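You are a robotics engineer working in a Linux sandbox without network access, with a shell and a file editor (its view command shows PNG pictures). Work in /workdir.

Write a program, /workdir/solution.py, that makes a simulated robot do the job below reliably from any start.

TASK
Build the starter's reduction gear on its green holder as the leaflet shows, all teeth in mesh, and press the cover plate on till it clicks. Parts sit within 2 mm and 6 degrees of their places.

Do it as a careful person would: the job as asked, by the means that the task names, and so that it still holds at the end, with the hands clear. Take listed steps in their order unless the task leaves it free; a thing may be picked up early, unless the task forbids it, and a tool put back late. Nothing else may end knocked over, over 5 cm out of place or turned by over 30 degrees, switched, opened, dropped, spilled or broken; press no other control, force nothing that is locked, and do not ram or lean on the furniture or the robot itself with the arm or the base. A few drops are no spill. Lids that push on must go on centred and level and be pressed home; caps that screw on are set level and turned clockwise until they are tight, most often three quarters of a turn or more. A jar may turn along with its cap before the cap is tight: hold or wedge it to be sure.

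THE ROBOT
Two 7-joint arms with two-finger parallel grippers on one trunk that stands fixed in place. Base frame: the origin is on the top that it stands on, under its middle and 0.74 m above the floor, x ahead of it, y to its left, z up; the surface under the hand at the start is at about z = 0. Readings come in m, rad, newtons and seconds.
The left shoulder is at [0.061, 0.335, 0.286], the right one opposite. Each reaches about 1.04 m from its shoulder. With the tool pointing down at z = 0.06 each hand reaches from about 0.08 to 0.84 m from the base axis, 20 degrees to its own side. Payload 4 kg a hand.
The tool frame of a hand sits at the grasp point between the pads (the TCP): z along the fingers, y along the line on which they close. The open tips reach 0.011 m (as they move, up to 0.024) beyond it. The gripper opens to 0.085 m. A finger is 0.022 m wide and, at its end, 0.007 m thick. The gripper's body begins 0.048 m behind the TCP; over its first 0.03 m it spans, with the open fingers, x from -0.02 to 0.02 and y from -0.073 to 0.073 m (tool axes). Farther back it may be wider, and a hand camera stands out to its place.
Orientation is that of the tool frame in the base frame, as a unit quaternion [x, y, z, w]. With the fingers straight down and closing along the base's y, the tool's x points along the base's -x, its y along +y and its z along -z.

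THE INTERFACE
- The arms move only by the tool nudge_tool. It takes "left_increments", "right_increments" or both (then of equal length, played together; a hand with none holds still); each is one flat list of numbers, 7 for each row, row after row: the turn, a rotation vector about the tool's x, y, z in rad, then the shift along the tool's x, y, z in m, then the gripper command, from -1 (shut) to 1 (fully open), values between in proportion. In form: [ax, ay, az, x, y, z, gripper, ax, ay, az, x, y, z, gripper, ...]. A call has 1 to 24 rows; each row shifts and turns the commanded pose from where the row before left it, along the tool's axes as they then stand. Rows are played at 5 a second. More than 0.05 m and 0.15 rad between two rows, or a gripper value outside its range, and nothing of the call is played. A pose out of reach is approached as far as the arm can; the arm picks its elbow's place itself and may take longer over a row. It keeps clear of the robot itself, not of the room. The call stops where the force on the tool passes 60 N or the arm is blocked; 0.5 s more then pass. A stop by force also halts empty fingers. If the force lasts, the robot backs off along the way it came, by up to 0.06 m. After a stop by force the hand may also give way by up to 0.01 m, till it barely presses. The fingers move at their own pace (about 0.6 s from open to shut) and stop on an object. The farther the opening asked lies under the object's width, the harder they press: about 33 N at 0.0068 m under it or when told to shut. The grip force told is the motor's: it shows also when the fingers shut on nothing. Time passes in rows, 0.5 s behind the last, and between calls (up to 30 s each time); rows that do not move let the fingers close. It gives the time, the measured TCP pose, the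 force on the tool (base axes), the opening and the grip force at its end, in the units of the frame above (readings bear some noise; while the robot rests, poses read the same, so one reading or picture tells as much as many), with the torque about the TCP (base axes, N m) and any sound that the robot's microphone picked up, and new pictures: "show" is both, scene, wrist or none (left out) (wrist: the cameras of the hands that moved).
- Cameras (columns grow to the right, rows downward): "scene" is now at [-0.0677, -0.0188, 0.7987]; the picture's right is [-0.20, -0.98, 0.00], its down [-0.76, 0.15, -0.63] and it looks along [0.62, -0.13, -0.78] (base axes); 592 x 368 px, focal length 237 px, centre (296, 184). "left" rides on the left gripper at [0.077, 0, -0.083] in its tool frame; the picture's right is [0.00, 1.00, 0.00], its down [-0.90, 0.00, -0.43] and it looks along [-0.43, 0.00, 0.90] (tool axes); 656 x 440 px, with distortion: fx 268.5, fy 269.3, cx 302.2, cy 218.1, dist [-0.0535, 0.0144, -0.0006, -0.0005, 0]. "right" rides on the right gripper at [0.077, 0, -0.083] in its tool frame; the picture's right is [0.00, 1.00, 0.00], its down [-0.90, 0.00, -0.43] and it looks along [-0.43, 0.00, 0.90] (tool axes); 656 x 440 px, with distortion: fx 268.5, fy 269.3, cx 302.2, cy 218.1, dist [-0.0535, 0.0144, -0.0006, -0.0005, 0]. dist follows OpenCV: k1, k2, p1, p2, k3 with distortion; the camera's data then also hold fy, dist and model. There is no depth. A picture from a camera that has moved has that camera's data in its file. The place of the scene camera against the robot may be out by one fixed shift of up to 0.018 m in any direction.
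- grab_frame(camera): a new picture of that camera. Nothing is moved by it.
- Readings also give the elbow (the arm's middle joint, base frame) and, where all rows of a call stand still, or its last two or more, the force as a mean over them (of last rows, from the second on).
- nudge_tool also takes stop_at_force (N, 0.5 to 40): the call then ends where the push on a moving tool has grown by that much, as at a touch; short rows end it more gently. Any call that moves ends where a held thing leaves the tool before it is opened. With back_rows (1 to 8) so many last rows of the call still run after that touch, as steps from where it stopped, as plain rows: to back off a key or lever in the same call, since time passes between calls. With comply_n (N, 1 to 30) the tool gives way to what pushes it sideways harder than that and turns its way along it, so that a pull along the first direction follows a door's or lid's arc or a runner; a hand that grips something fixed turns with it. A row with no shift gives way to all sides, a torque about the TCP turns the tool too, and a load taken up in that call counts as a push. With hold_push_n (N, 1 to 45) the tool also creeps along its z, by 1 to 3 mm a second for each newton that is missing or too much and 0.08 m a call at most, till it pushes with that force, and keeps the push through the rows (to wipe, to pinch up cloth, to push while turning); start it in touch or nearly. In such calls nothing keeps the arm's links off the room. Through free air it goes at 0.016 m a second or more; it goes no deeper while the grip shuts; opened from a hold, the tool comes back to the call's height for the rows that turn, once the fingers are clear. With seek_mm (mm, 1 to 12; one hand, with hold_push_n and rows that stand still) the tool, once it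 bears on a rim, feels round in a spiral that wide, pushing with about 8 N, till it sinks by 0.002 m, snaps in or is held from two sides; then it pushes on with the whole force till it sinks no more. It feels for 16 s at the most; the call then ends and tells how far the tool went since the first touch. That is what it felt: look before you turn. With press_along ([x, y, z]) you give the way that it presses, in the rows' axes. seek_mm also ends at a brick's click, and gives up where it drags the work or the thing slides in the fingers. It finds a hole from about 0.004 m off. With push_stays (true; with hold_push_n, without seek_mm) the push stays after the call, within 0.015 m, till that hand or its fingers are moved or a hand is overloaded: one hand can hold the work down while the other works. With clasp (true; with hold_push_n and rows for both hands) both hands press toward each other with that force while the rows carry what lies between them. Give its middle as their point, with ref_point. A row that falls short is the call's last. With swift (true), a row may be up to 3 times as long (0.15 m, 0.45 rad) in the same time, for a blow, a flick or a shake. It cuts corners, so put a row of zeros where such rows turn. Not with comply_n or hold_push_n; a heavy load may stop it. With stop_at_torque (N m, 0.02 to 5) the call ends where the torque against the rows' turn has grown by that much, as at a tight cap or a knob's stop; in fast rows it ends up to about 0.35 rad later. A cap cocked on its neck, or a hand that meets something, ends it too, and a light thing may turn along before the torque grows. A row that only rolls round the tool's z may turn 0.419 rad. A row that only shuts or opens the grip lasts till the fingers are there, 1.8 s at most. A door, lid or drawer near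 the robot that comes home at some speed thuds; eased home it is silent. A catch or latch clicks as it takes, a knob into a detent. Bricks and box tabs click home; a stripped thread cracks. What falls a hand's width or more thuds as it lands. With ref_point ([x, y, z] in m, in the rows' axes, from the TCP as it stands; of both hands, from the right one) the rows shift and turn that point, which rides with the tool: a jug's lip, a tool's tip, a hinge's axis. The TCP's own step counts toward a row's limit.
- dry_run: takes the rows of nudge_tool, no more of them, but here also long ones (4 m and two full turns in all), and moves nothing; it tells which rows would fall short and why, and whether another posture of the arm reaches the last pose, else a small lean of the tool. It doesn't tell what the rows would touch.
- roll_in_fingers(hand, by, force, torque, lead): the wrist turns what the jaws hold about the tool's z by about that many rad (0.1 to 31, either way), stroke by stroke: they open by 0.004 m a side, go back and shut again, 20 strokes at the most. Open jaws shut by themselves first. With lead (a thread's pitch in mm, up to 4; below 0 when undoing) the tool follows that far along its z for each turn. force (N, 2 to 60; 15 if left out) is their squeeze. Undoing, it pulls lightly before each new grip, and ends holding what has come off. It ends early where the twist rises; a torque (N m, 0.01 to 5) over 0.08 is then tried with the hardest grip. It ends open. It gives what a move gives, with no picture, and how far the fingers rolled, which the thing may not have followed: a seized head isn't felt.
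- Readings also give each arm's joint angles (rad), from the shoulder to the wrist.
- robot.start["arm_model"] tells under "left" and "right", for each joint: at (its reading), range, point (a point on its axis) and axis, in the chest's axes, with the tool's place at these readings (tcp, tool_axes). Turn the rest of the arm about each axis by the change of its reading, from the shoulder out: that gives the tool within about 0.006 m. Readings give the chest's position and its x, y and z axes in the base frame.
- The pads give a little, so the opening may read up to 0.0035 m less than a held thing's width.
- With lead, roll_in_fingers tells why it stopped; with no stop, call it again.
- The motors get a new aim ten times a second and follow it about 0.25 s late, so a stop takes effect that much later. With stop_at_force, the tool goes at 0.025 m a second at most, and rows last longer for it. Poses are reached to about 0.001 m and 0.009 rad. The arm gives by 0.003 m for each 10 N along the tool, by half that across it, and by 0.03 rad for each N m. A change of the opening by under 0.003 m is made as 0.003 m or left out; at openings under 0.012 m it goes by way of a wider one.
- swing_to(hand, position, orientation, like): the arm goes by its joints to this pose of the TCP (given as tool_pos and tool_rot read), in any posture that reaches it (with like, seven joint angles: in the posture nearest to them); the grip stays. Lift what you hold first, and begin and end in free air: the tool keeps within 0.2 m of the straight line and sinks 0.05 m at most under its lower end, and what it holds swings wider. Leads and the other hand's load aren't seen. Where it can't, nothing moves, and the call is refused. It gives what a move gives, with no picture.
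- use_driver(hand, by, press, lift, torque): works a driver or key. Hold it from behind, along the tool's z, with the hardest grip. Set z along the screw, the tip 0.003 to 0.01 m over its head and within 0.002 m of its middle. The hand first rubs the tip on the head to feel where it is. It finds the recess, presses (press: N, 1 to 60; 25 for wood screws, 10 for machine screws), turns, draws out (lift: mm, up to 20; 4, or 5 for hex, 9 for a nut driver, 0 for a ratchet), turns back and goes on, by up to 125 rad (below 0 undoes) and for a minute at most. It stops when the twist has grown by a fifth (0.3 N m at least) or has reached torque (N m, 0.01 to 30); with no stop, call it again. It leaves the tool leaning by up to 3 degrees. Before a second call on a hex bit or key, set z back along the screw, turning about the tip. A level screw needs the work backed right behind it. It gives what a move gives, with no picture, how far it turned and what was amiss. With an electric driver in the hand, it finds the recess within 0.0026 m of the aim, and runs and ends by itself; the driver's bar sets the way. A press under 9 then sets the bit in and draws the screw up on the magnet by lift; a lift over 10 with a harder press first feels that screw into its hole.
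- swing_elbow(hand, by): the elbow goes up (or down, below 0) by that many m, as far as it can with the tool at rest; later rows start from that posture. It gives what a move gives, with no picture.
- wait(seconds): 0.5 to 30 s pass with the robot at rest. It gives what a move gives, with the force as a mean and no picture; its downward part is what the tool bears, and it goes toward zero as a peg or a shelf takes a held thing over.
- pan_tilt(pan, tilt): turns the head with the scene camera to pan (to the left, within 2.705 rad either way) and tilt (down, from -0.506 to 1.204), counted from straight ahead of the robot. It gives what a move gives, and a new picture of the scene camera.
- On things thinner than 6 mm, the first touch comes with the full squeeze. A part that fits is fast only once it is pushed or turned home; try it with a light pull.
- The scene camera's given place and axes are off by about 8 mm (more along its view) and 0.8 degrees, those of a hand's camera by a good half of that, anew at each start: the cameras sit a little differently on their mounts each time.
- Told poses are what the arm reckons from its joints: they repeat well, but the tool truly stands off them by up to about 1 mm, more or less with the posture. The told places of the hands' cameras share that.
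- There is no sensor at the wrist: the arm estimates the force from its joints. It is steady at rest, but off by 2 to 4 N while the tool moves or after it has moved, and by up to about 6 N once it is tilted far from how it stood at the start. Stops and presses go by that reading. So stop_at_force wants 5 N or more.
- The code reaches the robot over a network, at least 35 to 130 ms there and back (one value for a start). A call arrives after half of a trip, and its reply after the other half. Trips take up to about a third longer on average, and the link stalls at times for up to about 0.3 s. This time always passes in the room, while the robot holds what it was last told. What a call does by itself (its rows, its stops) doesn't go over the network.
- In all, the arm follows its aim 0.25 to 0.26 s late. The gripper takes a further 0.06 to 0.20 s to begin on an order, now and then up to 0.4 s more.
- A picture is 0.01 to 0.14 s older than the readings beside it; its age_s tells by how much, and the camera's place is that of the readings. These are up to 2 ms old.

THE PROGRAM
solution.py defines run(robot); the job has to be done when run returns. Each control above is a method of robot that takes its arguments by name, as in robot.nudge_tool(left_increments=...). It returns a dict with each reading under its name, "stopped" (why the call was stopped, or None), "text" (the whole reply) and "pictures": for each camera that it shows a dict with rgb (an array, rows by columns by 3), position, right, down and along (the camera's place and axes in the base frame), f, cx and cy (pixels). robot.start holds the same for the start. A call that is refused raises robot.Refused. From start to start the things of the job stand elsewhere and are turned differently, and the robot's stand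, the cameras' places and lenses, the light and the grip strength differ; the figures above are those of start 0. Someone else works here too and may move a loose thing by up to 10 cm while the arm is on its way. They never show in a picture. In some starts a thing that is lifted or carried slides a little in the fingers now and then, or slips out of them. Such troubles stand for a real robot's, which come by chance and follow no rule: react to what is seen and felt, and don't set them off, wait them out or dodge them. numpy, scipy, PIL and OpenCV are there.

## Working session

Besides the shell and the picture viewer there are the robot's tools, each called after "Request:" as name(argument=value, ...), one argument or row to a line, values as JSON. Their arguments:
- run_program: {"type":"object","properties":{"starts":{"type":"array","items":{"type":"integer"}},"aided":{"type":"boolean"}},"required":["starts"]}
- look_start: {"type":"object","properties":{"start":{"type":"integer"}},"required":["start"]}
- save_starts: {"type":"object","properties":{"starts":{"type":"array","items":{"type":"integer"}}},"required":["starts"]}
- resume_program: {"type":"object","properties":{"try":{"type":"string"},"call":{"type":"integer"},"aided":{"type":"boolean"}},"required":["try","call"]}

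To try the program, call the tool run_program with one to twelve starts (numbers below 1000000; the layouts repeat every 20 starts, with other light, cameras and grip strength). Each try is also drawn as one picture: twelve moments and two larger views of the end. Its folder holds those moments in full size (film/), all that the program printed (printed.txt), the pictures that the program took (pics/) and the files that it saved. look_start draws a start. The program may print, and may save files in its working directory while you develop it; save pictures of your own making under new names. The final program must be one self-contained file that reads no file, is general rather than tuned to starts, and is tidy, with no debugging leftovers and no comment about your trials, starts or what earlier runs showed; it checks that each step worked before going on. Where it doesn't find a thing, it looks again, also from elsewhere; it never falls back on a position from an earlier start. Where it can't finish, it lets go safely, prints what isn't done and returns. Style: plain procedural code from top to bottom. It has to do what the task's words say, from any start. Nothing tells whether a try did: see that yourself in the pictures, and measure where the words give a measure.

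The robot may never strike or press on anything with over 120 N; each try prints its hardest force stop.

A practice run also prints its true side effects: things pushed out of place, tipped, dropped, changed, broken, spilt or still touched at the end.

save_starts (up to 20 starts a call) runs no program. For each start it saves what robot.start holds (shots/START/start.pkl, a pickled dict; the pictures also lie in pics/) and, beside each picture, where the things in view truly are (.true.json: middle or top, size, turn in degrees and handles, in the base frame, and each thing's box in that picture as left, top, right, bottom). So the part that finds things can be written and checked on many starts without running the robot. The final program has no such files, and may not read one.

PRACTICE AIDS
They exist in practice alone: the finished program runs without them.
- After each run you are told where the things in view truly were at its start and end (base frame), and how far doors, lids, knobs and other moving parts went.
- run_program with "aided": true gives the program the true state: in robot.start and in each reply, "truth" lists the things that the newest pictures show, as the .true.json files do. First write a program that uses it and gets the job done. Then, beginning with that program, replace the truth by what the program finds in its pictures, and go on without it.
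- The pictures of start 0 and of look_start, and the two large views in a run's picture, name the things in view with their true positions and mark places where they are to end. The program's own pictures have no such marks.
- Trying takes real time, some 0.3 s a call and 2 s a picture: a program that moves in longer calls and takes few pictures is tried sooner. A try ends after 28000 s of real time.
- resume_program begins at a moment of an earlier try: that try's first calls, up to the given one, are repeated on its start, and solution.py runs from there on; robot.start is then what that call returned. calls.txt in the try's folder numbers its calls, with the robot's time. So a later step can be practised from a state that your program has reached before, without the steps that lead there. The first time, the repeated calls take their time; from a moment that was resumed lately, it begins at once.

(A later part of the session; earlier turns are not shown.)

```bash
cd /workdir; cat src/45_search.py src/47_askew.py src/50_survey.py
```

```text
# ---------------------------------------------------------------- finding things in pictures

def hidden(view, points):
    """Which of the points lie low down behind the block or the gear, as the view sees them."""
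    def sight_line_at(z):
        return points + (view['eye'] - points) * (z - points[..., 2:]) / (view['eye'][2] - points[..., 2:])

    behind = np.linalg.norm(sight_line_at(75)[..., :2] - state['holder'][:2], axis=-1) < 45
    if 'block' in state:
        behind |= (np.abs(moved(sight_line_at(63), np.linalg.inv(frame(state['block'])))[..., :2]) < (68, 33)).all(axis=-1)
    return behind & (points[..., 2] < 50)


def tint_shares(views, tints, centre, half, z, cell):
    """For each cell of the level round the centre: how much the views agree that it has each of the tints."""
    total = weights = 0
    for view in views:
        masks = np.dstack([cv2.inRange(view['tints'], *tint) for tint in tints]).astype(np.float32) / 255
        image, weight, points = overhead(dict(view, masks=masks), centre, half, z, cell, 'masks')
        weight = (weight * np.float32([1, 0.2])[hidden(view, points).astype(int)]) ** 2
        total, weights = total + np.moveaxis(np.atleast_3d(image), 2, 0) * weight, weights + weight
    return total / np.maximum(weights, 0.002), points


def along(share, outline, cell):
    return cv2.filter2D(share, -1, stencil(outline, cell)[..., 2], borderType=cv2.BORDER_CONSTANT)


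def find_leaflet(views):
    """Notes the middle of the leaflet's foot: a long line with white behind it and none before it."""
    (share,), points = tint_shares(views, [GREY], by_holder(190, 0), 340, 0, 2.5)
    near = np.linalg.norm(points[..., :2] - by_holder(190, 0), axis=-1) < 120
    best = 0.5
    for yaw in state['holder'][3] + np.arange(-0.2, 0.2, 0.02):
        behind, before = (along(share, turned(edge((x, -210, 0), (x, 210, 0), 200), yaw), 2.5) for x in (4, -4))
        score = (behind - before) * near
        if score.max() > best:
            best, state['leaflet'] = score.max(), np.r_[points[peak(score)], yaw]


def find_block(views):
    """Notes the place of the wooden block that holds the sun gear."""
    yaws, centre = np.arange(0, TURN / 2, 0.04), by_holder(-80, 0)
    score, best, points = match(views, [turned(BLOCK, yaw) for yaw in yaws], centre, 500, 2)
    (wood,), _ = tint_shares(views, [WOOD], centre, 500, 63, 2)
    score = score * (along(wood, arc(22, 0, 60), 2) > 0.5)
    if score.max() > 0.42:
        state['block'] = np.r_[points[peak(score)][:2], 0, yaws[best[peak(score)]]]


def seen_from(name, xy):
    """The spot in the axes of the holder, the block or the leaflet."""
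    return moved(np.r_[xy[:2], 0], np.linalg.inv(frame(state[name])))[:2]


def on_block(xy):
    return 'block' in state and (np.abs(seen_from('block', xy)) < (65, 30)).all()


def ground(shape, xy):
    """The height of what the form would rest on at this spot, or None if it could not be there."""
    (x, y), (behind, beside) = seen_from('holder', xy), seen_from('leaflet', xy)
    on_tower, on_bolt = math.hypot(x, y) < 34, math.hypot(abs(x - 12.5) - 50.5, abs(y) - 48) < 10
    if on_tower or on_bolt or behind > (0 if abs(beside) < 230 else 150):
        return None
    if shape is STANDING['sun']:
        return 0 if np.linalg.norm(state.get('block', xy)[:2] - xy) < 160 else None
    if on_block(xy) and shape['around'] < 30:
        return 63
    return 6 if -50 < x < 75 and abs(y) < 60 else 0


def patches(shape, views, centre, half):
    """Spots where the form's tint lies on bare ground as it would on the part, each with how much so."""
    cell, spots = 1.5 if half < 200 else 2.0, []
    face, around = np.vstack([arc(radius, 0, 90) for radius in shape['face']]), arc(shape['around'], 0, 90)
    levels = [(0, centre, half)]
    if 'block' in state and shape['kind'] in state['may lie']:
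        levels.append((63, state['block'], 100))
    for rise, middle, wide in levels:
        (share, wood, green), points = tint_shares(views, [shape['tint'], WOOD, GREEN], middle, wide, shape['level'] + rise, cell)
        score = (along(share, face, cell) - along(share, around, cell)) * np.minimum(2 * along(wood + green, around, cell), 1)
        for spot in best_cells(score, round(min(shape['around'], 30) / cell), 0.3, 80):
            height = ground(shape, points[spot][:2])
            if height is not None and abs(height - rise) < 10:
                spots.append((score[spot], np.r_[points[spot][:2], height]))
    return sorted(spots, key=lambda spot: -spot[0])[:10]


def stands_out(thing, view):
    """How much of a narrow band round the thing's silhouette shows bare ground."""
    body = silhouette(view, [surface(thing)])
    band = (cv2.dilate(body, np.ones((9, 9))) > cv2.dilate(body, np.ones((3, 3)))) & (view['clear'] > 0)
    bare = cv2.inRange(view['tints'], *WOOD) | cv2.inRange(view['tints'], *GREEN)
    return np.count_nonzero(bare[band]) / max(1, band.sum())


def sharpest(views, point, size):
    """The view that best shows a thing of this size at the point, or None."""
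    def dimness(view):
        _, weight, about = overhead(view, point, size, point[2], size / 2)
        covered = (weight == 0) | hidden(view, about)
        return view['eye'][2] + 2 * np.linalg.norm(view['eye'][:2] - point[:2]) + 600 * covered.mean()

    return min((view for view in views if overhead(view, point, 12, point[2], 12)[1].min() > 0), default=None, key=dimness)


def flattened(outline, view, near, level):
    """The outline, if it stood near that spot, as the view throws it on the level."""
    scale = (view['eye'][2] - level) / (view['eye'][2] - outline[:, 2:3])
    under = view['eye'][:2] - near[:2]
    return np.c_[under + (outline[:, :2] - under) * scale, np.full(len(outline), level), outline[:, 3:]]


def refine(shape, views, place):
    """The form's place, fitted to the views, and how well it fits. It counts as upright unless it clearly leans."""
    def scene(place):
        return [(view, placed(shape['outline'], place)) for view in views]

    if shape['tilt']:
        place, sure = fit(scene, place, [3, 3, 1, 0.1, shape['tilt'], shape['tilt']])
        if np.hypot(*place[4:]) > 0.08:
            return place, sure
        top = moved(np.array([0, 0, shape['level']]), frame(place))
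        place = pose(*top[:2], floor_of(views[0]['camera']), place[3])
    return fit(scene, place, [3, 3, 0.2 + 8 * shape['tilt'], 0.1 * bool(shape['period']), 0, 0])


def pin_down(shape, view, near):
    """The thing of this form that fits best close to a spot, with how sure that is."""
    floor, size = floor_of(view['camera']) + near[2], np.abs(shape['outline'][:, :2]).max()
    cell, slack = min(max(size / 40, 0.5), 1.3), 4 + size / 2
    yaws = np.arange(0, shape['period'] or 0.01, min(0.12, 2 * cell / size))
    outlines = [flattened(placed(shape['outline'], [0, 0, floor, yaw]), view, near, shape['level'] + floor) for yaw in yaws]
    score, best, points = match([view], outlines, near, 1.2 * size + slack, cell)
    score = score * (np.linalg.norm(points[..., :2] - near[:2], axis=-1) < slack)
    found = []
    for spot in best_cells(score, 1, 0.7 * score.max() - 0.01, 3):
        place, sure = refine(shape, [view], pose(*points[spot][:2], floor, yaws[best[spot]]))
        if shape['around'] < 30 and size < 30:
            sure *= stands_out({'form': shape, 'place': place}, view)
        found.append({'form': shape, 'place': place, 'sure': sure})
    return max(found, key=lambda thing: thing['sure'])


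def search(kind, views, centre, half):
    """The things of this kind that the views show round the centre, the surest first."""
    found, wanted = [], PARTS[kind]['count'] - built(kind)
    others = [thing for thing in state['loose'] if thing['form']['kind'] != kind and thing['sure'] > 0.7]
    for shape in FORMS:
        sought = shape is STANDING[kind] or shape['kind'] == kind and kind in state['may lie']
        for share, near in patches(shape, views, centre, half) if sought else ():
            view = sharpest(views, near + [0, 0, shape['level']], extent(kind))
            if view and sum(thing['sure'] > 0.84 for thing in found) < wanted:
                thing = pin_down(shape, view, near)
                thing['sure'] *= min(1, share / 0.75) ** 0.5 * (1 if shape is STANDING[kind] else 0.9)
                found += [] if listed(thing, others) else [thing]
    found.sort(key=lambda thing: -thing['sure'])
    return [thing for k, thing in enumerate(found) if thing['sure'] > 0.45 and not listed(thing, found[:k])]


def listed(thing, things):
    """Whether one of the things takes up this one's spot."""
    return any(np.linalg.norm(np.vstack([surface(other), other['place'][:3]])[:, :2] - thing['place'][:2], axis=1).min() < 8
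               for other in things)


def shows_slot(view, place):
    """Whether a damper, seen from above, is darker in its middle than at its two ends."""
    light = [sample(view['tints'], project(view, placed(edge((-2, y, 14), (2, y, 14), 5), place)[:, :3]))[:, 2].mean()
             for y in (-6, -1.5, 0, 1.5, 6)]
    return min(light[0], light[4]) - min(light[1:4]) > 0.11


def tooth_angle(view, place):
    """The direction of one of a planet's 18 teeth."""
    circles = np.stack([placed(arc(radius, 11.5, 180), np.r_[place[:3], 0])[:, :3] for radius in (10.4, 10.9, 11.4)])
    shade = sample(view['tones'], project(view, circles), cv2.INTER_CUBIC)[..., 2].mean(axis=0)
    return np.angle(np.sum(shade * np.exp(18j * (np.arange(180) + 0.5) * TURN / 180))) / 18


# ---------------------------------------------------------------- finding a part that lies askew

def middle(kind):
    return np.array([0, 0, (BODY[kind][:, 2].min() + BODY[kind][:, 2].max()) / 2])


def extent(kind):
    return float(np.linalg.norm(BODY[kind] - middle(kind), axis=1).max())


@functools.cache
def aspects(kind, count=200):
    """Directions all round the part, and the outline about its middle that it shows to each of them."""
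    solid, step = SOLID[kind], extent(kind) / 14
    heights, bearings = np.linspace(-0.995, 0.995, count), 2.4 * np.arange(count)
    ways = np.array([(*polar(math.sqrt(1 - z * z), bearing), z) for z, bearing in zip(heights, bearings)])
    edges, outlines = sharp_edges(solid, step), []
    for way, bearing in zip(ways, bearings):
        lines = [edges]
        for piece in (piece for piece in solid if piece['round']):
            (_, _, low), (radius, _, high) = piece['corners']
            lines += [placed(edge((*xy, low), (*xy, high), math.ceil((high - low) / step)), piece['place'])
                      for xy in (polar(radius, bearing + TURN / 4), polar(radius, bearing - TURN / 4))]
        lines = np.vstack(lines)
        lines = lines[~inside(solid, lines[:, None, :3] + np.arange(0.5, 28)[:, None] * step * way).any(axis=1)]
        outlines.append(lines[np.linspace(0, len(lines) - 1, 96).astype(int)])
    return ways, np.array(outlines) - np.r_[middle(kind), 0, 0, 0]


def outlines_in(view, kind, centres, turns, every=1):
    """What the part shows to the view with its middle at each of the centres, turned so: points and directions."""
    (ways, outlines), back = aspects(kind), turns.inv().as_matrix()
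    outline = outlines[:, ::every][np.argmax(turns.inv().apply(view['eye'] - centres) @ ways.T, axis=1)]
    return outline[..., :3] @ back, outline[..., 3:] @ back


def agreement(kind, views, fields, centres, turns, every):
    """For each of these places of the part: how well its edges follow the views' grain and keep to likely pixels."""
    total = 0
    for thing in (thing for thing in built_things() if thing['form']['kind'] == kind):
        total = total - 9 * (np.linalg.norm(centres - thing['place'][:3] - middle(kind), axis=1) < 6)
    for view, field in zip(views, fields):
        points, directions = outlines_in(view, kind, centres, turns, every)
        pixels = project(view, points + centres[:, None])
        u, v = np.moveaxis(project(view, points + centres[:, None] + 0.2 * directions) - pixels, -1, 0)
        first, second, likely = np.moveaxis(sample(field, pixels), -1, 0)
        length = np.hypot(u, v) + 1e-6
        edges = np.sum((first * (u * u - v * v) - second * 2 * u * v) / length, axis=1) / length.sum(axis=1)
        total = total + edges + 0.5 * likely.mean(axis=1)
    return total / len(views)


def any_side(kind):
    """The part's tint, lit or in shade."""
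    return {'bush': BROWN, 'cover': YELLOW}.get(kind, METAL)


def unexplained(view):
    """The view with only those pixels clear that no known thing covers."""
    things = [surface(thing) for thing in state['loose'] + built_things() if thing['sure'] > 0.75]
    known = silhouette(view, things + ROBOT + [moved(BODY['leaflet'], frame(state['leaflet']))])
    return dict(view, clear=view['clear'] * (1 - cv2.dilate(known, np.ones((5, 5)))))


def marked(view, kind, before=None):
    """Marks the pixels that may show such a part: they have its tint, and have changed since the picture before."""
    likely = cv2.inRange(view['tints'], *any_side(kind)) / np.float32(255)
    if before:
        level = moved(arc(45, 85, 12)[:, :3], frame(state['holder']))
        warp, _ = cv2.findHomography(project(before, level), project(view, level))
        old = cv2.warpPerspective(before['tones'], warp, likely.shape[::-1])
        change = cv2.GaussianBlur(np.log((view['tones'] + 1) / (old + 1)), (0, 0), 1.2)
        change -= np.median(overhead(dict(view, change=change), state['holder'], 45, 85, 2, 'change')[0], axis=(0, 1))
        likely *= np.clip(10 * np.linalg.norm(change, axis=2) - 0.6, 0, 1)
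    return dict(view, likely=cv2.dilate(cv2.GaussianBlur(likely, (0, 0), 1), np.ones((5, 5))) * view['clear'])


def locate(kind, views, spot, half, feet):
    """The part, in any attitude, that the marked views show best near the spot, its foot between the two heights.

    Many places are drawn by lot; the best of them are jolted about ever more finely, and weeded out.
    """
    random, size = np.random.default_rng(len(state['misses'])), extent(kind)
    turns = Rotation.from_quat(random.normal(size=(30000, 4)))
    below = ((BODY[kind][::7] - middle(kind)) @ turns.as_matrix()[:, 2].T).min(axis=0)
    centres = np.c_[spot[:2] + random.uniform(-half, half, (len(turns), 2)), random.uniform(*feet, len(turns)) - below]
    for slack, kept in zip(np.geomspace(size / 4, 0.25, 14), np.geomspace(1500, 12, 14).astype(int)):
        fields, every = [], 3 if kept > 100 else 1
        for view in views:
            blur = 0.8 * slack * view['f'] / np.linalg.norm(view['eye'] - centres[0])
            field = np.dstack([grain(view['tones']) * (1 + blur / 2), view['clear']]) * view['likely'][..., None]
            fields.append(cv2.GaussianBlur(field, (0, 0), blur))
        best = np.argsort(-agreement(kind, views, fields, centres, turns, every))[:kept]
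        tries = 2000 * every // kept
        jolts = random.normal(size=(kept * tries, 6)) * random.uniform(0.2, 1.2, (kept * tries, 1)) * slack
        jolts[::tries] = 0
        centres = centres[best.repeat(tries)] + jolts[:, :3]
        turns = Rotation.from_rotvec(jolts[:, 3:] * 1.3 / size) * turns[best.repeat(tries)]
        scores = agreement(kind, views, fields, centres, turns, every).reshape(kept, tries)
        best = scores.argmax(axis=1) + tries * np.arange(kept)
        centres, turns, scores = centres[best], turns[best], scores.max(axis=1)
    best = [np.argmax(scores)]
    outlines = [np.hstack([half[0] for half in outlines_in(view, kind, centres[best], turns[best])]) for view in views]
    place, sure = fit(lambda place: [(view, placed(outline, place)) for view, outline in zip(views, outlines)],
                      [*centres[best][0], 0, 0, 0], [1, 1, 1.5, *[1.5 / size] * 3], (2, 1.5, 1.5))
    own = frame(place) @ frame([0, 0, 0, *turns[best].as_euler('ZYX')[0]]) @ frame(-middle(kind))
    own[2, 3] += 0.7  # rounded edges make a part look smaller, and so lower, than it is
    return askew(kind, own, sure * min(1, scores.max()))


def askew(kind, own, sure):
    """The thing whose own axes lie so, in a form made for the occasion."""
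    if kind in ('bush', 'planet') and own[2, 2] < 0:
        own = own @ frame([0, 0, 12, 0, 0, TURN / 2])
    place = pose(*moved(middle(kind), own)[:2], state['holder'][2])
    origin, grips = np.linalg.inv(frame(place)) @ own, []
    for points, way, width in PINCHES[kind]:
        points, way = moved(points, origin), origin[:3, :3] @ way
        top = np.average(points, axis=0, weights=np.exp(points[:, 2]))
        grips += [(*top, math.atan2(-x, y), width, math.asin(z)) for x, y, z in (way, -way) if abs(z) < 0.72]
    return {'form': {'kind': kind, 'grips': grips, 'origin': place_of(origin)}, 'place': place, 'sure': sure}


def covers(thing, view):
    """How well the thing's silhouette matches a patch that stands out from the bare ground."""
    unlike_table = (cv2.inRange(view['tints'], *PLAIN) == 0) * view['clear'].astype(np.float32)
    return sample(unlike_table, project(view, surface(thing))).mean() * stands_out(thing, view)


def strangers(kind, views, centre, half):
    """Spots round the centre where something that is not listed has about the tint and the size of such a part."""
    size, shape = extent(kind), STANDING[kind]
    views = [unexplained(view) for view in views]
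    (share, wood, green, seen), points = tint_shares(views, [any_side(kind), WOOD, GREEN, ANY], centre, half, size / 3, 2.5)
    bare, seen = (along(part, arc(size + 15, 0, 90), 2.5) for part in (wood + green, seen))
    score = cv2.GaussianBlur(share, (0, 0), size / 6) * np.clip(5 * bare / (seen + 0.05) - 2.75, 0, 1)
    things = [{'form': shape, 'place': points[cell], 'sure': 0.6 + score[cell] / 2}
              for cell in best_cells(score, round(size / 4), 0.2, 40)]
    things = [thing for thing in things if ground(shape, thing['place']) is not None and not listed(thing, state['loose'])
              and thing['place'][0] > -40 and promise(thing) > 0.3]
    return [thing['place'] for thing in sorted(things, key=promise, reverse=True)[:3]]


# ---------------------------------------------------------------- looking about

def by_holder(x, y):
    return moved(np.array([x, y, 0]), frame(state['holder']))[:2]


def holder_for(hand):
    """The holder's place as this hand reckons it."""
    return state['holder seen by'].get(hand, state['holder'])


def floor_of(hand):
    return holder_for(hand)[2]


def camera_over(xy, z, yaw):
    """The pose at this height that brings the hand's camera right over the point."""
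    return pose(*(xy[:2] + polar(77, yaw)), z, yaw)


def look(hand, q, height=SKY):
    """The picture that the hand's camera takes at the pose, or None if it doesn't get there."""
    return picture(hand) if go(hand, q, height, show='wrist') else None


def look_down(hand, xy, yaw, z=SKY, back=0):
    """A picture of the spot from as nearly above it as the hand can; best at this yaw, and this far back."""
    for more, up in ((0, 0), (50, 0), (-30, 70), (100, 40), (160, 90)):
        for turn in (0, 0.5, -0.5, 1.1, -1.1, 1.8, -1.8, 2.6, -2.6):
            q = wound(hand, camera_over(xy[:2] - polar(back + more, yaw + turn), z + up, yaw + turn))
            view = strain(hand, q) < 2.2 and room([q], OPEN, np.vstack(ROBOT)) > 40 and look(hand, q, z)
            if view:
                return view
    return None


def look_round(hand, spot, z):
    """Pictures of the spot from three sides."""
    state['width'][hand] = OPEN
    yaw = state['aim'][hand][3]
    aside = yaw + math.copysign(1.6, middle_yaw(hand, spot) - yaw)
    views = [look_down(hand, spot, yaw, z, 28), look_down(hand, spot, yaw, z, 75), look_down(hand, spot, aside, z, 55)]
    return [view for view in views if view]


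def find_holder():
    """Looks for the holder in the pictures at hand, then with the head turned this way and that."""
    views = [picture(camera) for camera in state['reply']['pictures']]
    for pan in (0.0, 0.6, -0.6, None):
        place, sure = max((spot_holder(view, (320, 0), 400) for view in views), key=lambda found: found[1])
        if sure > 0.5:
            state['holder'] = np.r_[place[:2], 0, nearest(place[3], 0)]
            state['leaflet'] = np.r_[by_holder(150, 0), state['holder'][2:]]
            return True
        if pan is not None:
            state['reply'] = state['robot'].pan_tilt(pan=pan, tilt=1.0)
            views = [picture('scene')]
    return False


def survey(hand, wide):
    """Pictures all round the holder and of the hand's side of the table. The first also show the camera's mount."""
    side, middle, views = SIDE[hand], middle_yaw(hand, state['holder']), []
    if not take_turn(hand):
        return []
    state['width'][hand] = OPEN
    for turn, z, back in ((-2.3, 265, 30), (-1.5, 140, 0), (-0.8, 265, -30), (0.0, 140, 60), (0.8, 265, 30),
                          (1.6, 140, 0), (2.3, 265, -30)):
        yaw = middle + side * turn
        views.append(look(hand, camera_over(state['holder'][:2] - polar(back, yaw), z, yaw)))
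    if hand not in state['mount'] and calibrate(hand, [view for view in views if view]):
        state['holder'] = state['holder seen by'][hand]
    for q in (pose(190, side * 90, 265, side * 2.6), pose(340, side * 330, 265, side * 2.7),
              camera_over(by_holder(40, side * 280), 265, state['holder'][3] + side * TURN / 4)):
        views.append(look(hand, wound(hand, q), 265))
    for x, y in ((30, 480), (30, 680), (-200, 680)) if wide else ():
        views.append(look_down(hand, by_holder(x, side * y), state['aim'][hand][3], 300))
    return [mounted(view, state['mount'][hand]) for view in views if view and hand in state['mount']]


def take_stock(wide=False):
    """Looks over the table and lists the loose things on it."""
    views = [view for hand in sorted(HANDS, key=lambda hand: hand != state['at work']) for view in survey(hand, wide)]
    if not views:
        return
    find_leaflet(views)
    find_block(views)
    state['loose'], centre, half = [], by_holder(-80, 0), 800 if wide else 500
    for kind in sorted(dict.fromkeys(missing()), key=lambda kind: PARTS[kind]['count'] + (kind == 'damper')):
        note(search(kind, views, centre, half), missing().count(kind) + 1)
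    state['suspects'] = strangers(missing()[0], views, centre, half)


def look_about(kind, spot):
    """Lists the things of this kind that two high pictures show round the spot."""
    hand = state['at work']
    state['width'][hand] = OPEN
    state['may lie'].add(kind)
    views = [look_down(hand, spot, middle_yaw(hand, spot) + turn, 240, 40) for turn in (-TURN / 4, TURN / 4)]
    views = [view for view in views if view]
    if views:
        note(search(kind, views, spot, 260), 2)
        state['suspects'] = strangers(kind, views, spot, 260)


def note(things, most):
    """Adds the most promising of the things to the list."""
    new = [thing for thing in things if promise(thing) > 0.3 and not listed(thing, state['loose'])]
    state['loose'] += sorted(new, key=promise, reverse=True)[:most]


def promise(thing):
    """How likely the thing is one of the gear's parts, which lie about its holder, and is to be had."""
    away = np.linalg.norm(thing['place'][:2] - state['holder'][:2])
    misses = sum(kind == thing['form']['kind'] and np.linalg.norm(spot[:2] - thing['place'][:2]) < 15
                 for kind, spot in state['misses'])
    return thing['sure'] - away / 2500 - np.clip((away - 420) / 400, 0, 0.2) - 0.15 * misses


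def built(kind):
    return state['built'].count(kind)


def missing():
    return [kind for kind, part in PARTS.items() for _ in range(part['count'] - built(kind))]
```

```bash
cd /workdir; cat src/60_pick.py src/70_seat.py src/90_run.py
```

```text
# ---------------------------------------------------------------- picking a part up

# How the fingers can come at a grip: their lean, their shift to the side and how much wider than the part they open.
APPROACHES = [(0, 0, 12)] + [(side * lean, -side * 4, 12) for lean in (0.3, 0.6, 0.8) for side in (1, -1)]
CRAMPED = [(lean, shift, 5) for lean, shift, _ in APPROACHES] + [(0, 7, 5), (0, -7, 5)]


def lean_of(matrix):
    return math.acos(np.clip(matrix[2, 2], -1, 1))


def is_askew(shape):
    return 'outline' not in shape


def rests(shape, relation):
    """The forms in which a part can be set down, if it is held so; the most useful first.

    Each comes with its rank and with its place in the hand's axes. A part that was taken up askew is
    only turned as far upright as the hand can lean, and finds its rest by itself.
    """
    kind, own = shape['kind'], relation @ frame(shape['origin'])
    if is_askew(shape):
        slant, bearing = lean_of(own), math.atan2(own[1, 2], own[0, 2])
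        return [(max(0, slant - lean) * extent(kind) / 15, None, frame([*moved(middle(kind), own), bearing, min(slant, lean)]))
                for lean in (1.05, 0.9, 0.7, 0.4, 0)]
    forms = [(rank, rest, own @ frame([0, 0, 0, turn]) @ np.linalg.inv(frame(rest['origin'])))
             for rank, rest in enumerate(rest for rest in FORMS if rest['kind'] == kind) for turn in (0, STANDING[kind]['period'])]
    return [option for option in forms if lean_of(option[2]) < 0.9]


def approaches(shape):
    """Pairs of a grip and a way to come at it. For a part that lies askew, a great many are drawn by lot."""
    small = extent(shape['kind']) < 25
    if not is_askew(shape):
        return list(itertools.product(shape['grips'], APPROACHES + CRAMPED * small))
    random = np.random.default_rng(len(state['misses']))
    low, high = ((1.8, -0.8, -9.5, 2.5), (6, 0.8, 9.5, 10)) if small else ((4, -1.1, -7, 6), (11, 1.1, 7, 14))
    return [((*grip[:5], bite, grip[5]), approach) for grip, (bite, *approach)
            in zip(random.choice(shape['grips'], 6000), random.uniform(low, high, (6000, 4)))]


def grasp_options(thing):
    """The ways to close on the thing without touching anything else, the best first.

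    The detour is 0 if the part can go straight into the gear, 1 if it has first to be stood on the table,
    and more if it has first to be laid down in another way.
    """
    shape, kind, options = thing['form'], thing['form']['kind'], []
    points, small = obstacles(thing), extent(kind) < 25
    for (x, y, z, yaw, width, bite, roll), (lean, shift, spare) in approaches(shape):
        depth, opened = min(bite, (z - 1.6 - 7.5 * math.sin(abs(lean))) / math.cos(lean)), min(width + spare, OPEN)
        grip = frame([x, y, z, yaw, 0, roll])
        grasp = grip @ frame([0, 0, 0, 0, lean]) @ frame([shift, 0, tip_reach(width) - depth])
        q, back = place_of(frame(thing['place']) @ grasp), pose(*(frame(thing['place']) @ grip)[:3, 2])
        costs = {hand: strain(hand, wound(hand, q)) for hand in HANDS}
        gap = room([q, q + 5 * back, q + 40 * back], opened, points, enough=0.3) if min(costs.values()) < 10 else 0
        if gap < (0.3 if is_askew(shape) else 1.2) or is_askew(shape) and fouls(q, back, width, opened, thing, points):
            continue
        slant = lean_of(np.linalg.inv(frame(shape['origin'])) @ grasp)
        detour = 1 if is_askew(shape) else 0 if slant < PARTS[kind]['lean'] else 1 + rests(shape, np.linalg.inv(grasp))[0][0]
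        for hand in (hand for hand in HANDS if costs[hand] < 10):
            cost = (costs[hand] + abs(lean) + 3 * abs(roll) + (2 if small else 5) * slant + max(0, 10 - gap) / 4 + 1 / gap
                    + (12 - spare) / 3 + width / 8 - min(depth, 11 - abs(shift)) / 1.5 + 0.7 * (hand != state['at work'])
                    + 0.1 * abs(wound(hand, q)[3] - state['aim'][hand][3]))
            options.append({'detour': detour, 'cost': cost, 'hand': hand, 'pose': wound(hand, q), 'width': width,
                            'open': opened, 'hover': wound(hand, q) + (max(depth, 2) + 14) * back})
    return sorted(options, key=lambda plan: (plan['detour'], plan['cost']))


def fouls(q, back, width, opened, thing, others):
    """Whether the hand meets the thing as it comes in from the back, or anything but the grip as it closes."""
    return min(room([q + way * back for way in (0, 10, 25)], opened, surface(thing)),
               room([q], width + 2, np.vstack([surface(thing), others]))) < 0.1


def over(plan):
    return at_height(plan['hover'], max(plan['hover'][2] + 5, 120))


def choose_grasp(thing):
    """The best of the ways to take the thing that an arm reaches, or None."""
    options = grasp_options(thing)
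    for detour, hand in dict.fromkeys((plan['detour'], plan['hand']) for plan in options):
        plans = [plan for plan in options if plan['detour'] == detour and plan['hand'] == hand]
        for plan in plans[:16] if hand in state['mount'] and take_turn(hand) else ():
            state['width'][hand] = plan['open']
            if way_to(hand, over(plan), then=[plan['pose']], but=thing):
                return plan
    return None


def revisit(thing, view):
    """Strikes the thing off the list, and lists it anew if the close picture shows it there or near by."""
    state['loose'] = [other for other in state['loose'] if other is not thing]
    if view is None:
        return None
    kind, near = thing['form']['kind'], thing['place'][:2]
    seen = pin_down(thing['form'], view, np.r_[near, ground(thing['form'], near) or 0])
    if seen['sure'] < 0.7:
        found = [seen] + search(kind, [view], near, 130)
        seen = max(found, key=lambda seen: seen['sure'] - 0.2 * (np.linalg.norm(seen['place'][:2] - near) > 20))
    if seen['sure'] < 0.55 or promise(seen) < 0.2:
        return None
    if seen['form'] is STANDING['planet']:
        seen['place'][3] = tooth_angle(view, seen['place'])
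    if seen['form'] is STANDING['damper'] or seen['form'] is BLANK_DAMPER:
        seen['form'] = STANDING['damper'] if shows_slot(view, seen['place']) else BLANK_DAMPER
    state['loose'] = [other for other in state['loose'] if not listed(other, [seen])] + [seen]
    return seen


def holds(hand):
    return state['held'] is not None and abs(opening(hand) - state['held']['width']) < 2


def withdraw(hand, width, z=SKY):
    """Opens the fingers this far and draws them straight up."""
    set_fingers(hand, width)
    state['held'] = None
    move(hand, [at_height(state['aim'][hand], max(z, state['aim'][hand][2] + 20))], step=25)


def aloft(q):
    """The pose, at the height at which the held part passes over the gear."""
    return at_height(q, max(SKY, (125 if built('sun') else 110) + q[2] - moved(load_points(), frame(q))[:, 2].min()))


def still_there(plan, thing, above):
    """Checks the thing's place in a picture from close above it. Gives the pose in which to close on it, or None."""
    shape, q, close = thing['form'], plan['pose'], picture(plan['hand'])
    relation = np.linalg.inv(frame(thing['place'])) @ frame(q)
    place, sure = refine(shape, [close], thing['place'])
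    if sure < 0.4 or np.abs(place_of(frame(place) @ relation) - q)[:2].max() > 3:
        return None
    thing['place'], _ = refine(shape, [above, close], thing['place'])
    target = place_of(frame(thing['place']) @ relation)
    return np.r_[target[:3], nearest(target[3], q[3]), target[4:]]


def grasp(plan, thing, above=None):
    """Comes down over the thing, closes on it and lifts it. Tells whether it got hold of it."""
    hand, q = plan['hand'], None
    state['width'][hand] = plan['open']
    if (go(hand, over(plan), then=[plan['pose']], but=thing)
            and move(hand, [plan['hover']], step=15, show='wrist', stop_at_force=12)):
        q = still_there(plan, thing, above) if above else plan['pose']
    if q is not None:
        move(hand, [q + plan['hover'] - plan['pose'], q], step=5, stop_at_force=9)
    if q is not None and measured(hand)[2] < q[2] + 2.5:
        set_fingers(hand, max(0.0, plan['width'] - 8))
        miss = place_of(np.linalg.inv(frame(measured(hand))) @ frame(q))
        place = place_of(frame(miss * pose(1, 0, 1, 0, 1, 0)) @ np.linalg.inv(frame(q)) @ frame(thing['place']))
        if abs(opening(hand) - plan['width']) < (2 if above else 3.5):
            state['held'] = {'form': thing['form'], 'width': opening(hand), 'place': place}
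            state['loose'] = [other for other in state['loose'] if other is not thing]
            if move(hand, [raised(q, 8)], step=4):
                move(hand, [aloft(q)], step=25)
            return True
    withdraw(hand, plan['open'])
    return False


def fetch(thing):
    """Takes a close look at the thing and lifts it. Gives the way in which it was taken, or None."""
    kind, plan = thing['form']['kind'], choose_grasp(thing)
    for _ in range(3):
        hand = state['at work']
        state['width'][hand] = OPEN
        above = look_down(hand, thing['place'], (plan['pose'] if plan else state['aim'][hand])[3])
        expected, thing = thing['place'], revisit(thing, above)
        if thing is None:
            state['misses'].append((kind, expected))
            return look_about(kind, expected)
        plan = choose_grasp(thing)
        if plan and plan['hand'] == hand and np.linalg.norm(thing['place'][:2] - expected[:2]) < 25:
            if grasp(plan, thing, above):
                return plan
    state['misses'].append((kind, thing['place']))
    state['suspects'].insert(0, thing['place'])
    thing['sure'] = 0.0
    return None


def handy(shape, place, detour):
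    """Whether a part that rests there could be taken with ease, and with no longer a detour than this."""
    return any(plan['detour'] <= detour and strain(plan['hand'], plan['pose']) < 1.5
               for plan in grasp_options({'form': shape, 'place': place}))


def put_down(hand):
    """Sets the held part on a free patch of the table, standing if the hand can lean so far.

    Gives the spot where the part was last held, or None if it is listed in its new place.
    """
    held, points, floor, options = state['held'], obstacles(), floor_of(hand), []
    move(hand, [aloft(state['aim'][hand])], step=25)
    spots = [by_holder(x, y) for x in range(-190, 101, 35) for y in range(-280, 281, 35)]
    gaps = [np.linalg.norm(points[points[:, 2] < SKY, :2] - xy, axis=1).min() for xy in spots]
    size = extent(held['form']['kind'])
    for rank, shape, relation in rests(held['form'], frame(held['place'])):
        q = place_of(np.linalg.inv(relation))
        foot = moved(load_points(), frame(q))[:, 2].min()
        fall = max(0, foot + 2.5 - hand_points(q, held['width'] + 12)[:, 2].min())
        for (xy, gap), yaw in itertools.product(zip(spots, gaps), np.arange(0, TURN, TURN / 8)):
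            goal = wound(hand, place_of(frame([*xy, floor - foot + fall, yaw]) @ frame(q)))
            cost = strain(hand, goal) + strain(hand, wound(hand, pose(*xy, 30))) + max(0, size + 80 - gap) / 30
            cost += 5 * rank + max(0, fall - 8) + 0.2 * abs(goal[3] - state['aim'][hand][3])
            options += [(cost, rank, goal, shape, pose(*xy, floor, yaw))] if gap > size + 25 else []
    for _, rank, q, shape, place in sorted(options, key=lambda option: option[0])[:120]:
        fits = holds(hand) and room([q], held['width'] + 12, points) > 3 and (not shape or handy(shape, place, rank))
        if fits and go(hand, raised(q, 30), aloft(q)[2], then=[q]):
            break
    else:
        q, shape = raised(state['aim'][hand], floor - moved(load_points(), frame(state['aim'][hand]))[:, 2].min()), None
    if holds(hand) and move(hand, [raised(q, 6)], step=10, stop_at_force=9):
        move(hand, [raised(q, -1)], step=2, stop_at_force=6)
    known, spot = shape and holds(hand), moved(load_points(), frame(state['aim'][hand])).mean(axis=0)
    state['loose'] += [{'form': shape, 'place': place, 'sure': 1.0}] if known else []
    set_fingers(hand, min(held['width'] + 12, OPEN))
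    state['held'] = None
    move(hand, [state['aim'][hand] + pose(*(frame(state['aim'][hand])[:3, 2] * (10 + 1.5 * size)))], step=12)
    withdraw(hand, state['width'][hand])
    return None if known else spot


def set_right(thing):
    """Takes up a part that lies askew and sets it on the table. Tells whether there was a way to try."""
    plan = choose_grasp(thing)
    if plan and grasp(plan, thing):
        look_about(thing['form']['kind'], put_down(plan['hand']))
    state['misses'].append((None, thing['place']))
    return plan is not None


def investigate(kind, spot):
    """Looks closely at a spot on the table where such a part may lie askew, and sets it right."""
    hand = min(state['mount'], key=lambda hand: strain(hand, wound(hand, pose(*spot[:2], 60))))
    views = look_round(hand, spot, SKY + 15) if take_turn(hand) else []
    views, floor = [marked(unexplained(view), kind) for view in views], floor_of(hand) + 63 * on_block(spot)
    thing = locate(kind, views, spot, extent(kind) + 10, (floor, floor + 4)) if len(views) > 1 else None
    if thing and thing['sure'] * np.median([covers(thing, view) for view in views]) > 0.18:
        state['loose'] = [other for other in state['loose'] if other['sure'] > 0.7 and other['form']['kind'] != kind
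                          or not listed(other, [thing])]
        set_right(thing)
    else:
        state['misses'].append((kind, spot))


# ---------------------------------------------------------------- putting a part into the gear

def gear_place(hand):
    """The gear's axis on the table and the direction of its ear, as this hand reckons them."""
    return holder_for(hand) + state['play']


def homes(hand, kind, number=None):
    """The places, all alike, in which the part of this kind and number, or else the next one, is at home."""
    *axis, floor, ear = gear_place(hand)
    number = built(kind) if number is None else number
    pocket, pin = (first + number * TURN / 3 for first in (ear + TURN / 2, state['pin']))
    meshed = pin - (48 * (pin - ear - TURN / 2) - TURN / 2) / 18
    out, yaw, count = {'case': ((0, 0), ear, 1), 'damper': (polar(42.95, pocket), pocket, 2),
                       'ring': ((0, 0), pocket, 3), 'bush': (polar(18.75, pin), 0, 18),
                       'planet': (polar(18.75, pin), meshed, 18)}.get(kind, ((0, 0), pin, 18))
    return [pose(*np.add(axis, out), floor + PARTS[kind]['seat'], yaw + k * TURN / count) for k in range(count)]


def built_things():
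    return [{'form': STANDING[kind], 'place': homes(state['at work'], kind, number)[0], 'sure': 1.0}
            for kind in PARTS for number in range(built(kind))]


def note_gear(view):
    """Notes how the case and the carrier's pins stand in a picture from above."""
    hand = view['camera']
    rim = placed(CASE_RIM, [0, 0, PARTS['case']['seat']])
    axis, sure = fit(lambda place: [(view, placed(rim, place))], holder_for(hand), [2, 2, 0.2, 0.03])
    if sure > 0.5:
        state['play'] = (axis - holder_for(hand)) * [0.5, 0.5, 0, 1]
    if built('carrier') and not built('sun'):
        top = np.vstack([threefold(PIN)] + [turned(placed(BUSH, [18.75, 0, 66]), k * TURN / 3) for k in range(built('bush'))])
        top = placed(top, [0, 0, PARTS['carrier']['seat']])
        yaws = state['pin'] + np.arange(-TURN / 6, TURN / 6, 0.02)
        _, best, _ = match([view], [flattened(placed(top, [0, 0, axis[2], yaw]), view, axis, 90) for yaw in yaws], axis, 30, 0.3)
        place, _ = fit(lambda place: [(view, placed(top, place))], [*axis[:3], yaws[best[100, 100]]], [0.3, 0.3, 0.1, 0.05])
        state['pin'] = place[3]


def seen_home(hand, kind):
    """How distinctly, from 0 to 1, a picture shows the next part of this kind in its place."""
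    state['width'][hand] = OPEN
    view = look_down(hand, state['holder'], state['aim'][hand][3], back=28)
    if view is None:
        return 0.0
    note_gear(view)
    _, _, distinct, seen = find_edges(view, placed(MARKS[kind], homes(hand, kind)[0]), 2)
    return np.median(distinct[seen]) if seen.any() else 0.0


def insert(hand, kind, q):
    """Lowers the held part, feeling for its hole if need be, as far as the fingers can go with it."""
    part, width = PARTS[kind], state['held']['width']
    clear = 0 if kind == 'case' else floor_of(hand) + RIM + 1 - hand_points(q, width)[:, 2].min()
    drop = max(part['drop'], clear)
    lead = load_points()[np.argmin(moved(load_points(), frame(q))[:, 2])]
    for seek, twist in ((3, 0), (4, 0.12), (5, -0.12)):
        q = q + pose(0, 0, 0, twist * (kind in ('planet', 'sun')))
        hover = raised(q, part['entry'] + 4)
        move(hand, [hover], step=20)
        trim(hand, hover, 0.45, lead)
        for _ in range(2):
            if not holds(hand):
                return False
            if move(hand, [raised(q, drop)], step=2, stop_at_force=6):
                return True
        bear_down(hand, 8, seek_mm=seek)
        miss = measured(hand) - q
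        if miss[2] < drop + 2 and np.hypot(*miss[:2]) < seek + 2:
            return move(hand, [at_height(state['aim'][hand], q[2] + drop)], step=10)
        move(hand, [raised(state['aim'][hand], 20)], step=20)
    return False


def seat(hand, kind):
    """Carries the held part to the gear and lets it go once it has entered its place. Tells whether it did."""
    relation = frame(state['held']['place']) @ frame(state['held']['form']['origin'])
    poses = [wound(hand, place_of(frame(home) @ np.linalg.inv(relation))) for home in homes(hand, kind)]
    for q in sorted(poses, key=lambda q: strain(hand, q) + 0.2 * abs(q[3] - state['aim'][hand][3])):
        if holds(hand) and go(hand, aloft(q), then=[raised(q, PARTS[kind]['drop'])]):
            if not insert(hand, kind, q):
                return False
            withdraw(hand, state['held']['width'] + 7, state['aim'][hand][2] + 25)
            return True
    return False


def press_home(hand, kind):
    """Presses the part down with the finger tips, and tells whether they then rest where its top should be."""
    part = PARTS[kind]
    q = pose(*homes(hand, kind)[0][:2], floor_of(hand) + part['top'] + tip_reach(part['tips']), state['aim'][hand][3])
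    state['width'][hand] = part['tips']
    move(hand, [at_height(q, max(state['aim'][hand][2], q[2] + 20))])
    move(hand, [raised(q, 12)], step=8, stop_at_force=8)
    move(hand, [raised(q, -4)], step=2, stop_at_force=7)
    state['heard'] = ''
    for force in part['press']:
        if measured(hand)[2] > q[2] + 1.5 or kind == 'cover' and 'snap' not in state['heard']:
            bear_down(hand, force)
    down = abs(measured(hand)[2] - q[2]) < 1.5
    withdraw(hand, part['tips'])
    return down


def coax(hand, thing):
    """Sets the shut fingers on a part that they can't get round, and drags it toward the middle of the gear."""
    points, others, options = surface(thing), obstacles(), []
    top = np.average(points, axis=0, weights=np.exp(points[:, 2]))
    way = pose(*(gear_place(hand)[:2] - thing['place'][:2]), 0)
    way *= min(1, 18 / np.linalg.norm(way))
    for turn, lean, x, y in itertools.product(np.arange(-2, 2, 0.2), (-0.6, -0.3, 0, 0.3, 0.6), (-7, 0, 7), (-4, 0, 4)):
        tip = frame([*top, middle_yaw(hand, top) + turn, lean]) @ frame([-11 * np.sign(lean) or x, y, tip_reach(0)])
        q = wound(hand, place_of(tip))
        gap = room([raised(q, -2) + share * way for share in (0, 0.3, 0.6, 1)], 0, others, enough=0.1)
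        options.append((min(gap, 3) - strain(hand, q) - abs(lean) - abs(x) / 20 - abs(y) / 10, q))
    q = max(options, key=lambda option: option[0])[1]
    state['width'][hand] = 0.0
    if go(hand, at_height(q, SKY + 10), then=[q]) and move(hand, [raised(q, 5)], step=5, stop_at_force=9):
        move(hand, [raised(q, -2)], step=1, stop_at_force=6)
        bear_down(hand, 7, way, stop_at_force=14)
    withdraw(hand, 0.0)


def clear_gear(kind, before, pressed):
    """Gets a part that has gone astray out of the gear, going by what has changed since the pictures before.

    Tells whether the part has fallen into its place instead, and is home.
    """
    hand = before[0]['camera']
    for _ in range(6):
        state['width'][hand] = OPEN
        views = [look(hand, old['tool']) for old in before] if take_turn(hand) else []
        views = [marked(view, kind, old) for view, old in zip(views, before) if view]
        if len(views) < 2:
            return False
        note_gear(views[0])
        stray = locate(kind, views, state['holder'], 48, (min(70, PARTS[kind]['seat'] + BODY[kind][:, 2].min()), 93))
        if stray['sure'] < 0.3:
            return False
        own = frame(stray['place']) @ frame(stray['form']['origin'])
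        if not pressed and lean_of(own) < 0.3 and np.linalg.norm(stray['place'][:2] - homes(hand, kind)[0][:2]) < 3:
            pressed = True
            if press_home(hand, kind) and seen_home(hand, kind) > 0.5:
                return True
        elif not set_right(stray):
            coax(state['at work'], stray)
    return False


def build_in(kind):
    """Gets the next part of this kind into the gear, trying anew where that fails. Tells whether it is home."""
    before, surveys = look_round(state['at work'], state['holder'], SKY + extent(kind)), 0
    for _ in range(16):
        things = [thing for thing in state['loose'] if thing['form']['kind'] == kind and promise(thing) > 0.3]
        if things:
            plan = fetch(max(things, key=promise))
        elif state['suspects']:
            plan = investigate(kind, state['suspects'].pop(0))
        elif surveys < 3:
            state['may lie'].add(kind)
            plan, surveys = take_stock(wide=surveys > 0), surveys + 1
        else:
            return False
        if plan is None:
            continue
        hand = plan['hand']
        seated = not plan['detour'] and seat(hand, kind)
        if seated and press_home(hand, kind) and seen_home(hand, kind) > 0.5:
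            return True
        last_seen = put_down(hand) if holds(hand) else state['aim'][hand]
        if last_seen is None:
            continue
        withdraw(hand, plan['open'])
        if before and np.linalg.norm(last_seen[:2] - state['holder'][:2]) < 140 and clear_gear(kind, before, seated):
            return True
        look_about(kind, last_seen)
    return False


# ---------------------------------------------------------------- the job

def begin(robot):
    state.clear()
    state.update({'robot': robot, 'reply': robot.start, 'heard': '', 'mount': {}, 'holder seen by': {}, 'at work': None,
                  'loose': [], 'built': [], 'misses': [], 'suspects': [], 'may lie': {'carrier'}, 'held': None, 'pin': 0.0, 'play': np.zeros(4)})
    state['aim'] = {hand: measured(hand) for hand in HANDS}
    state['trail'] = {hand: [] for hand in HANDS}
    state['width'] = {hand: OPEN for hand in HANDS}


def finish():
    while missing() and build_in(missing()[0]):
        state['built'].append(missing()[0])
        state['suspects'] = []
    if state['at work']:
        park(state['at work'])
    print('Not done, still to be built in: ' + ', '.join(missing()) if missing() else 'The gear is built and its cover clicked on.')


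def run(robot):
    begin(robot)
    if not find_holder():
        print('Not done: the green holder is nowhere to be seen, so no part is built in.')
        return
    take_stock()
    finish()
```

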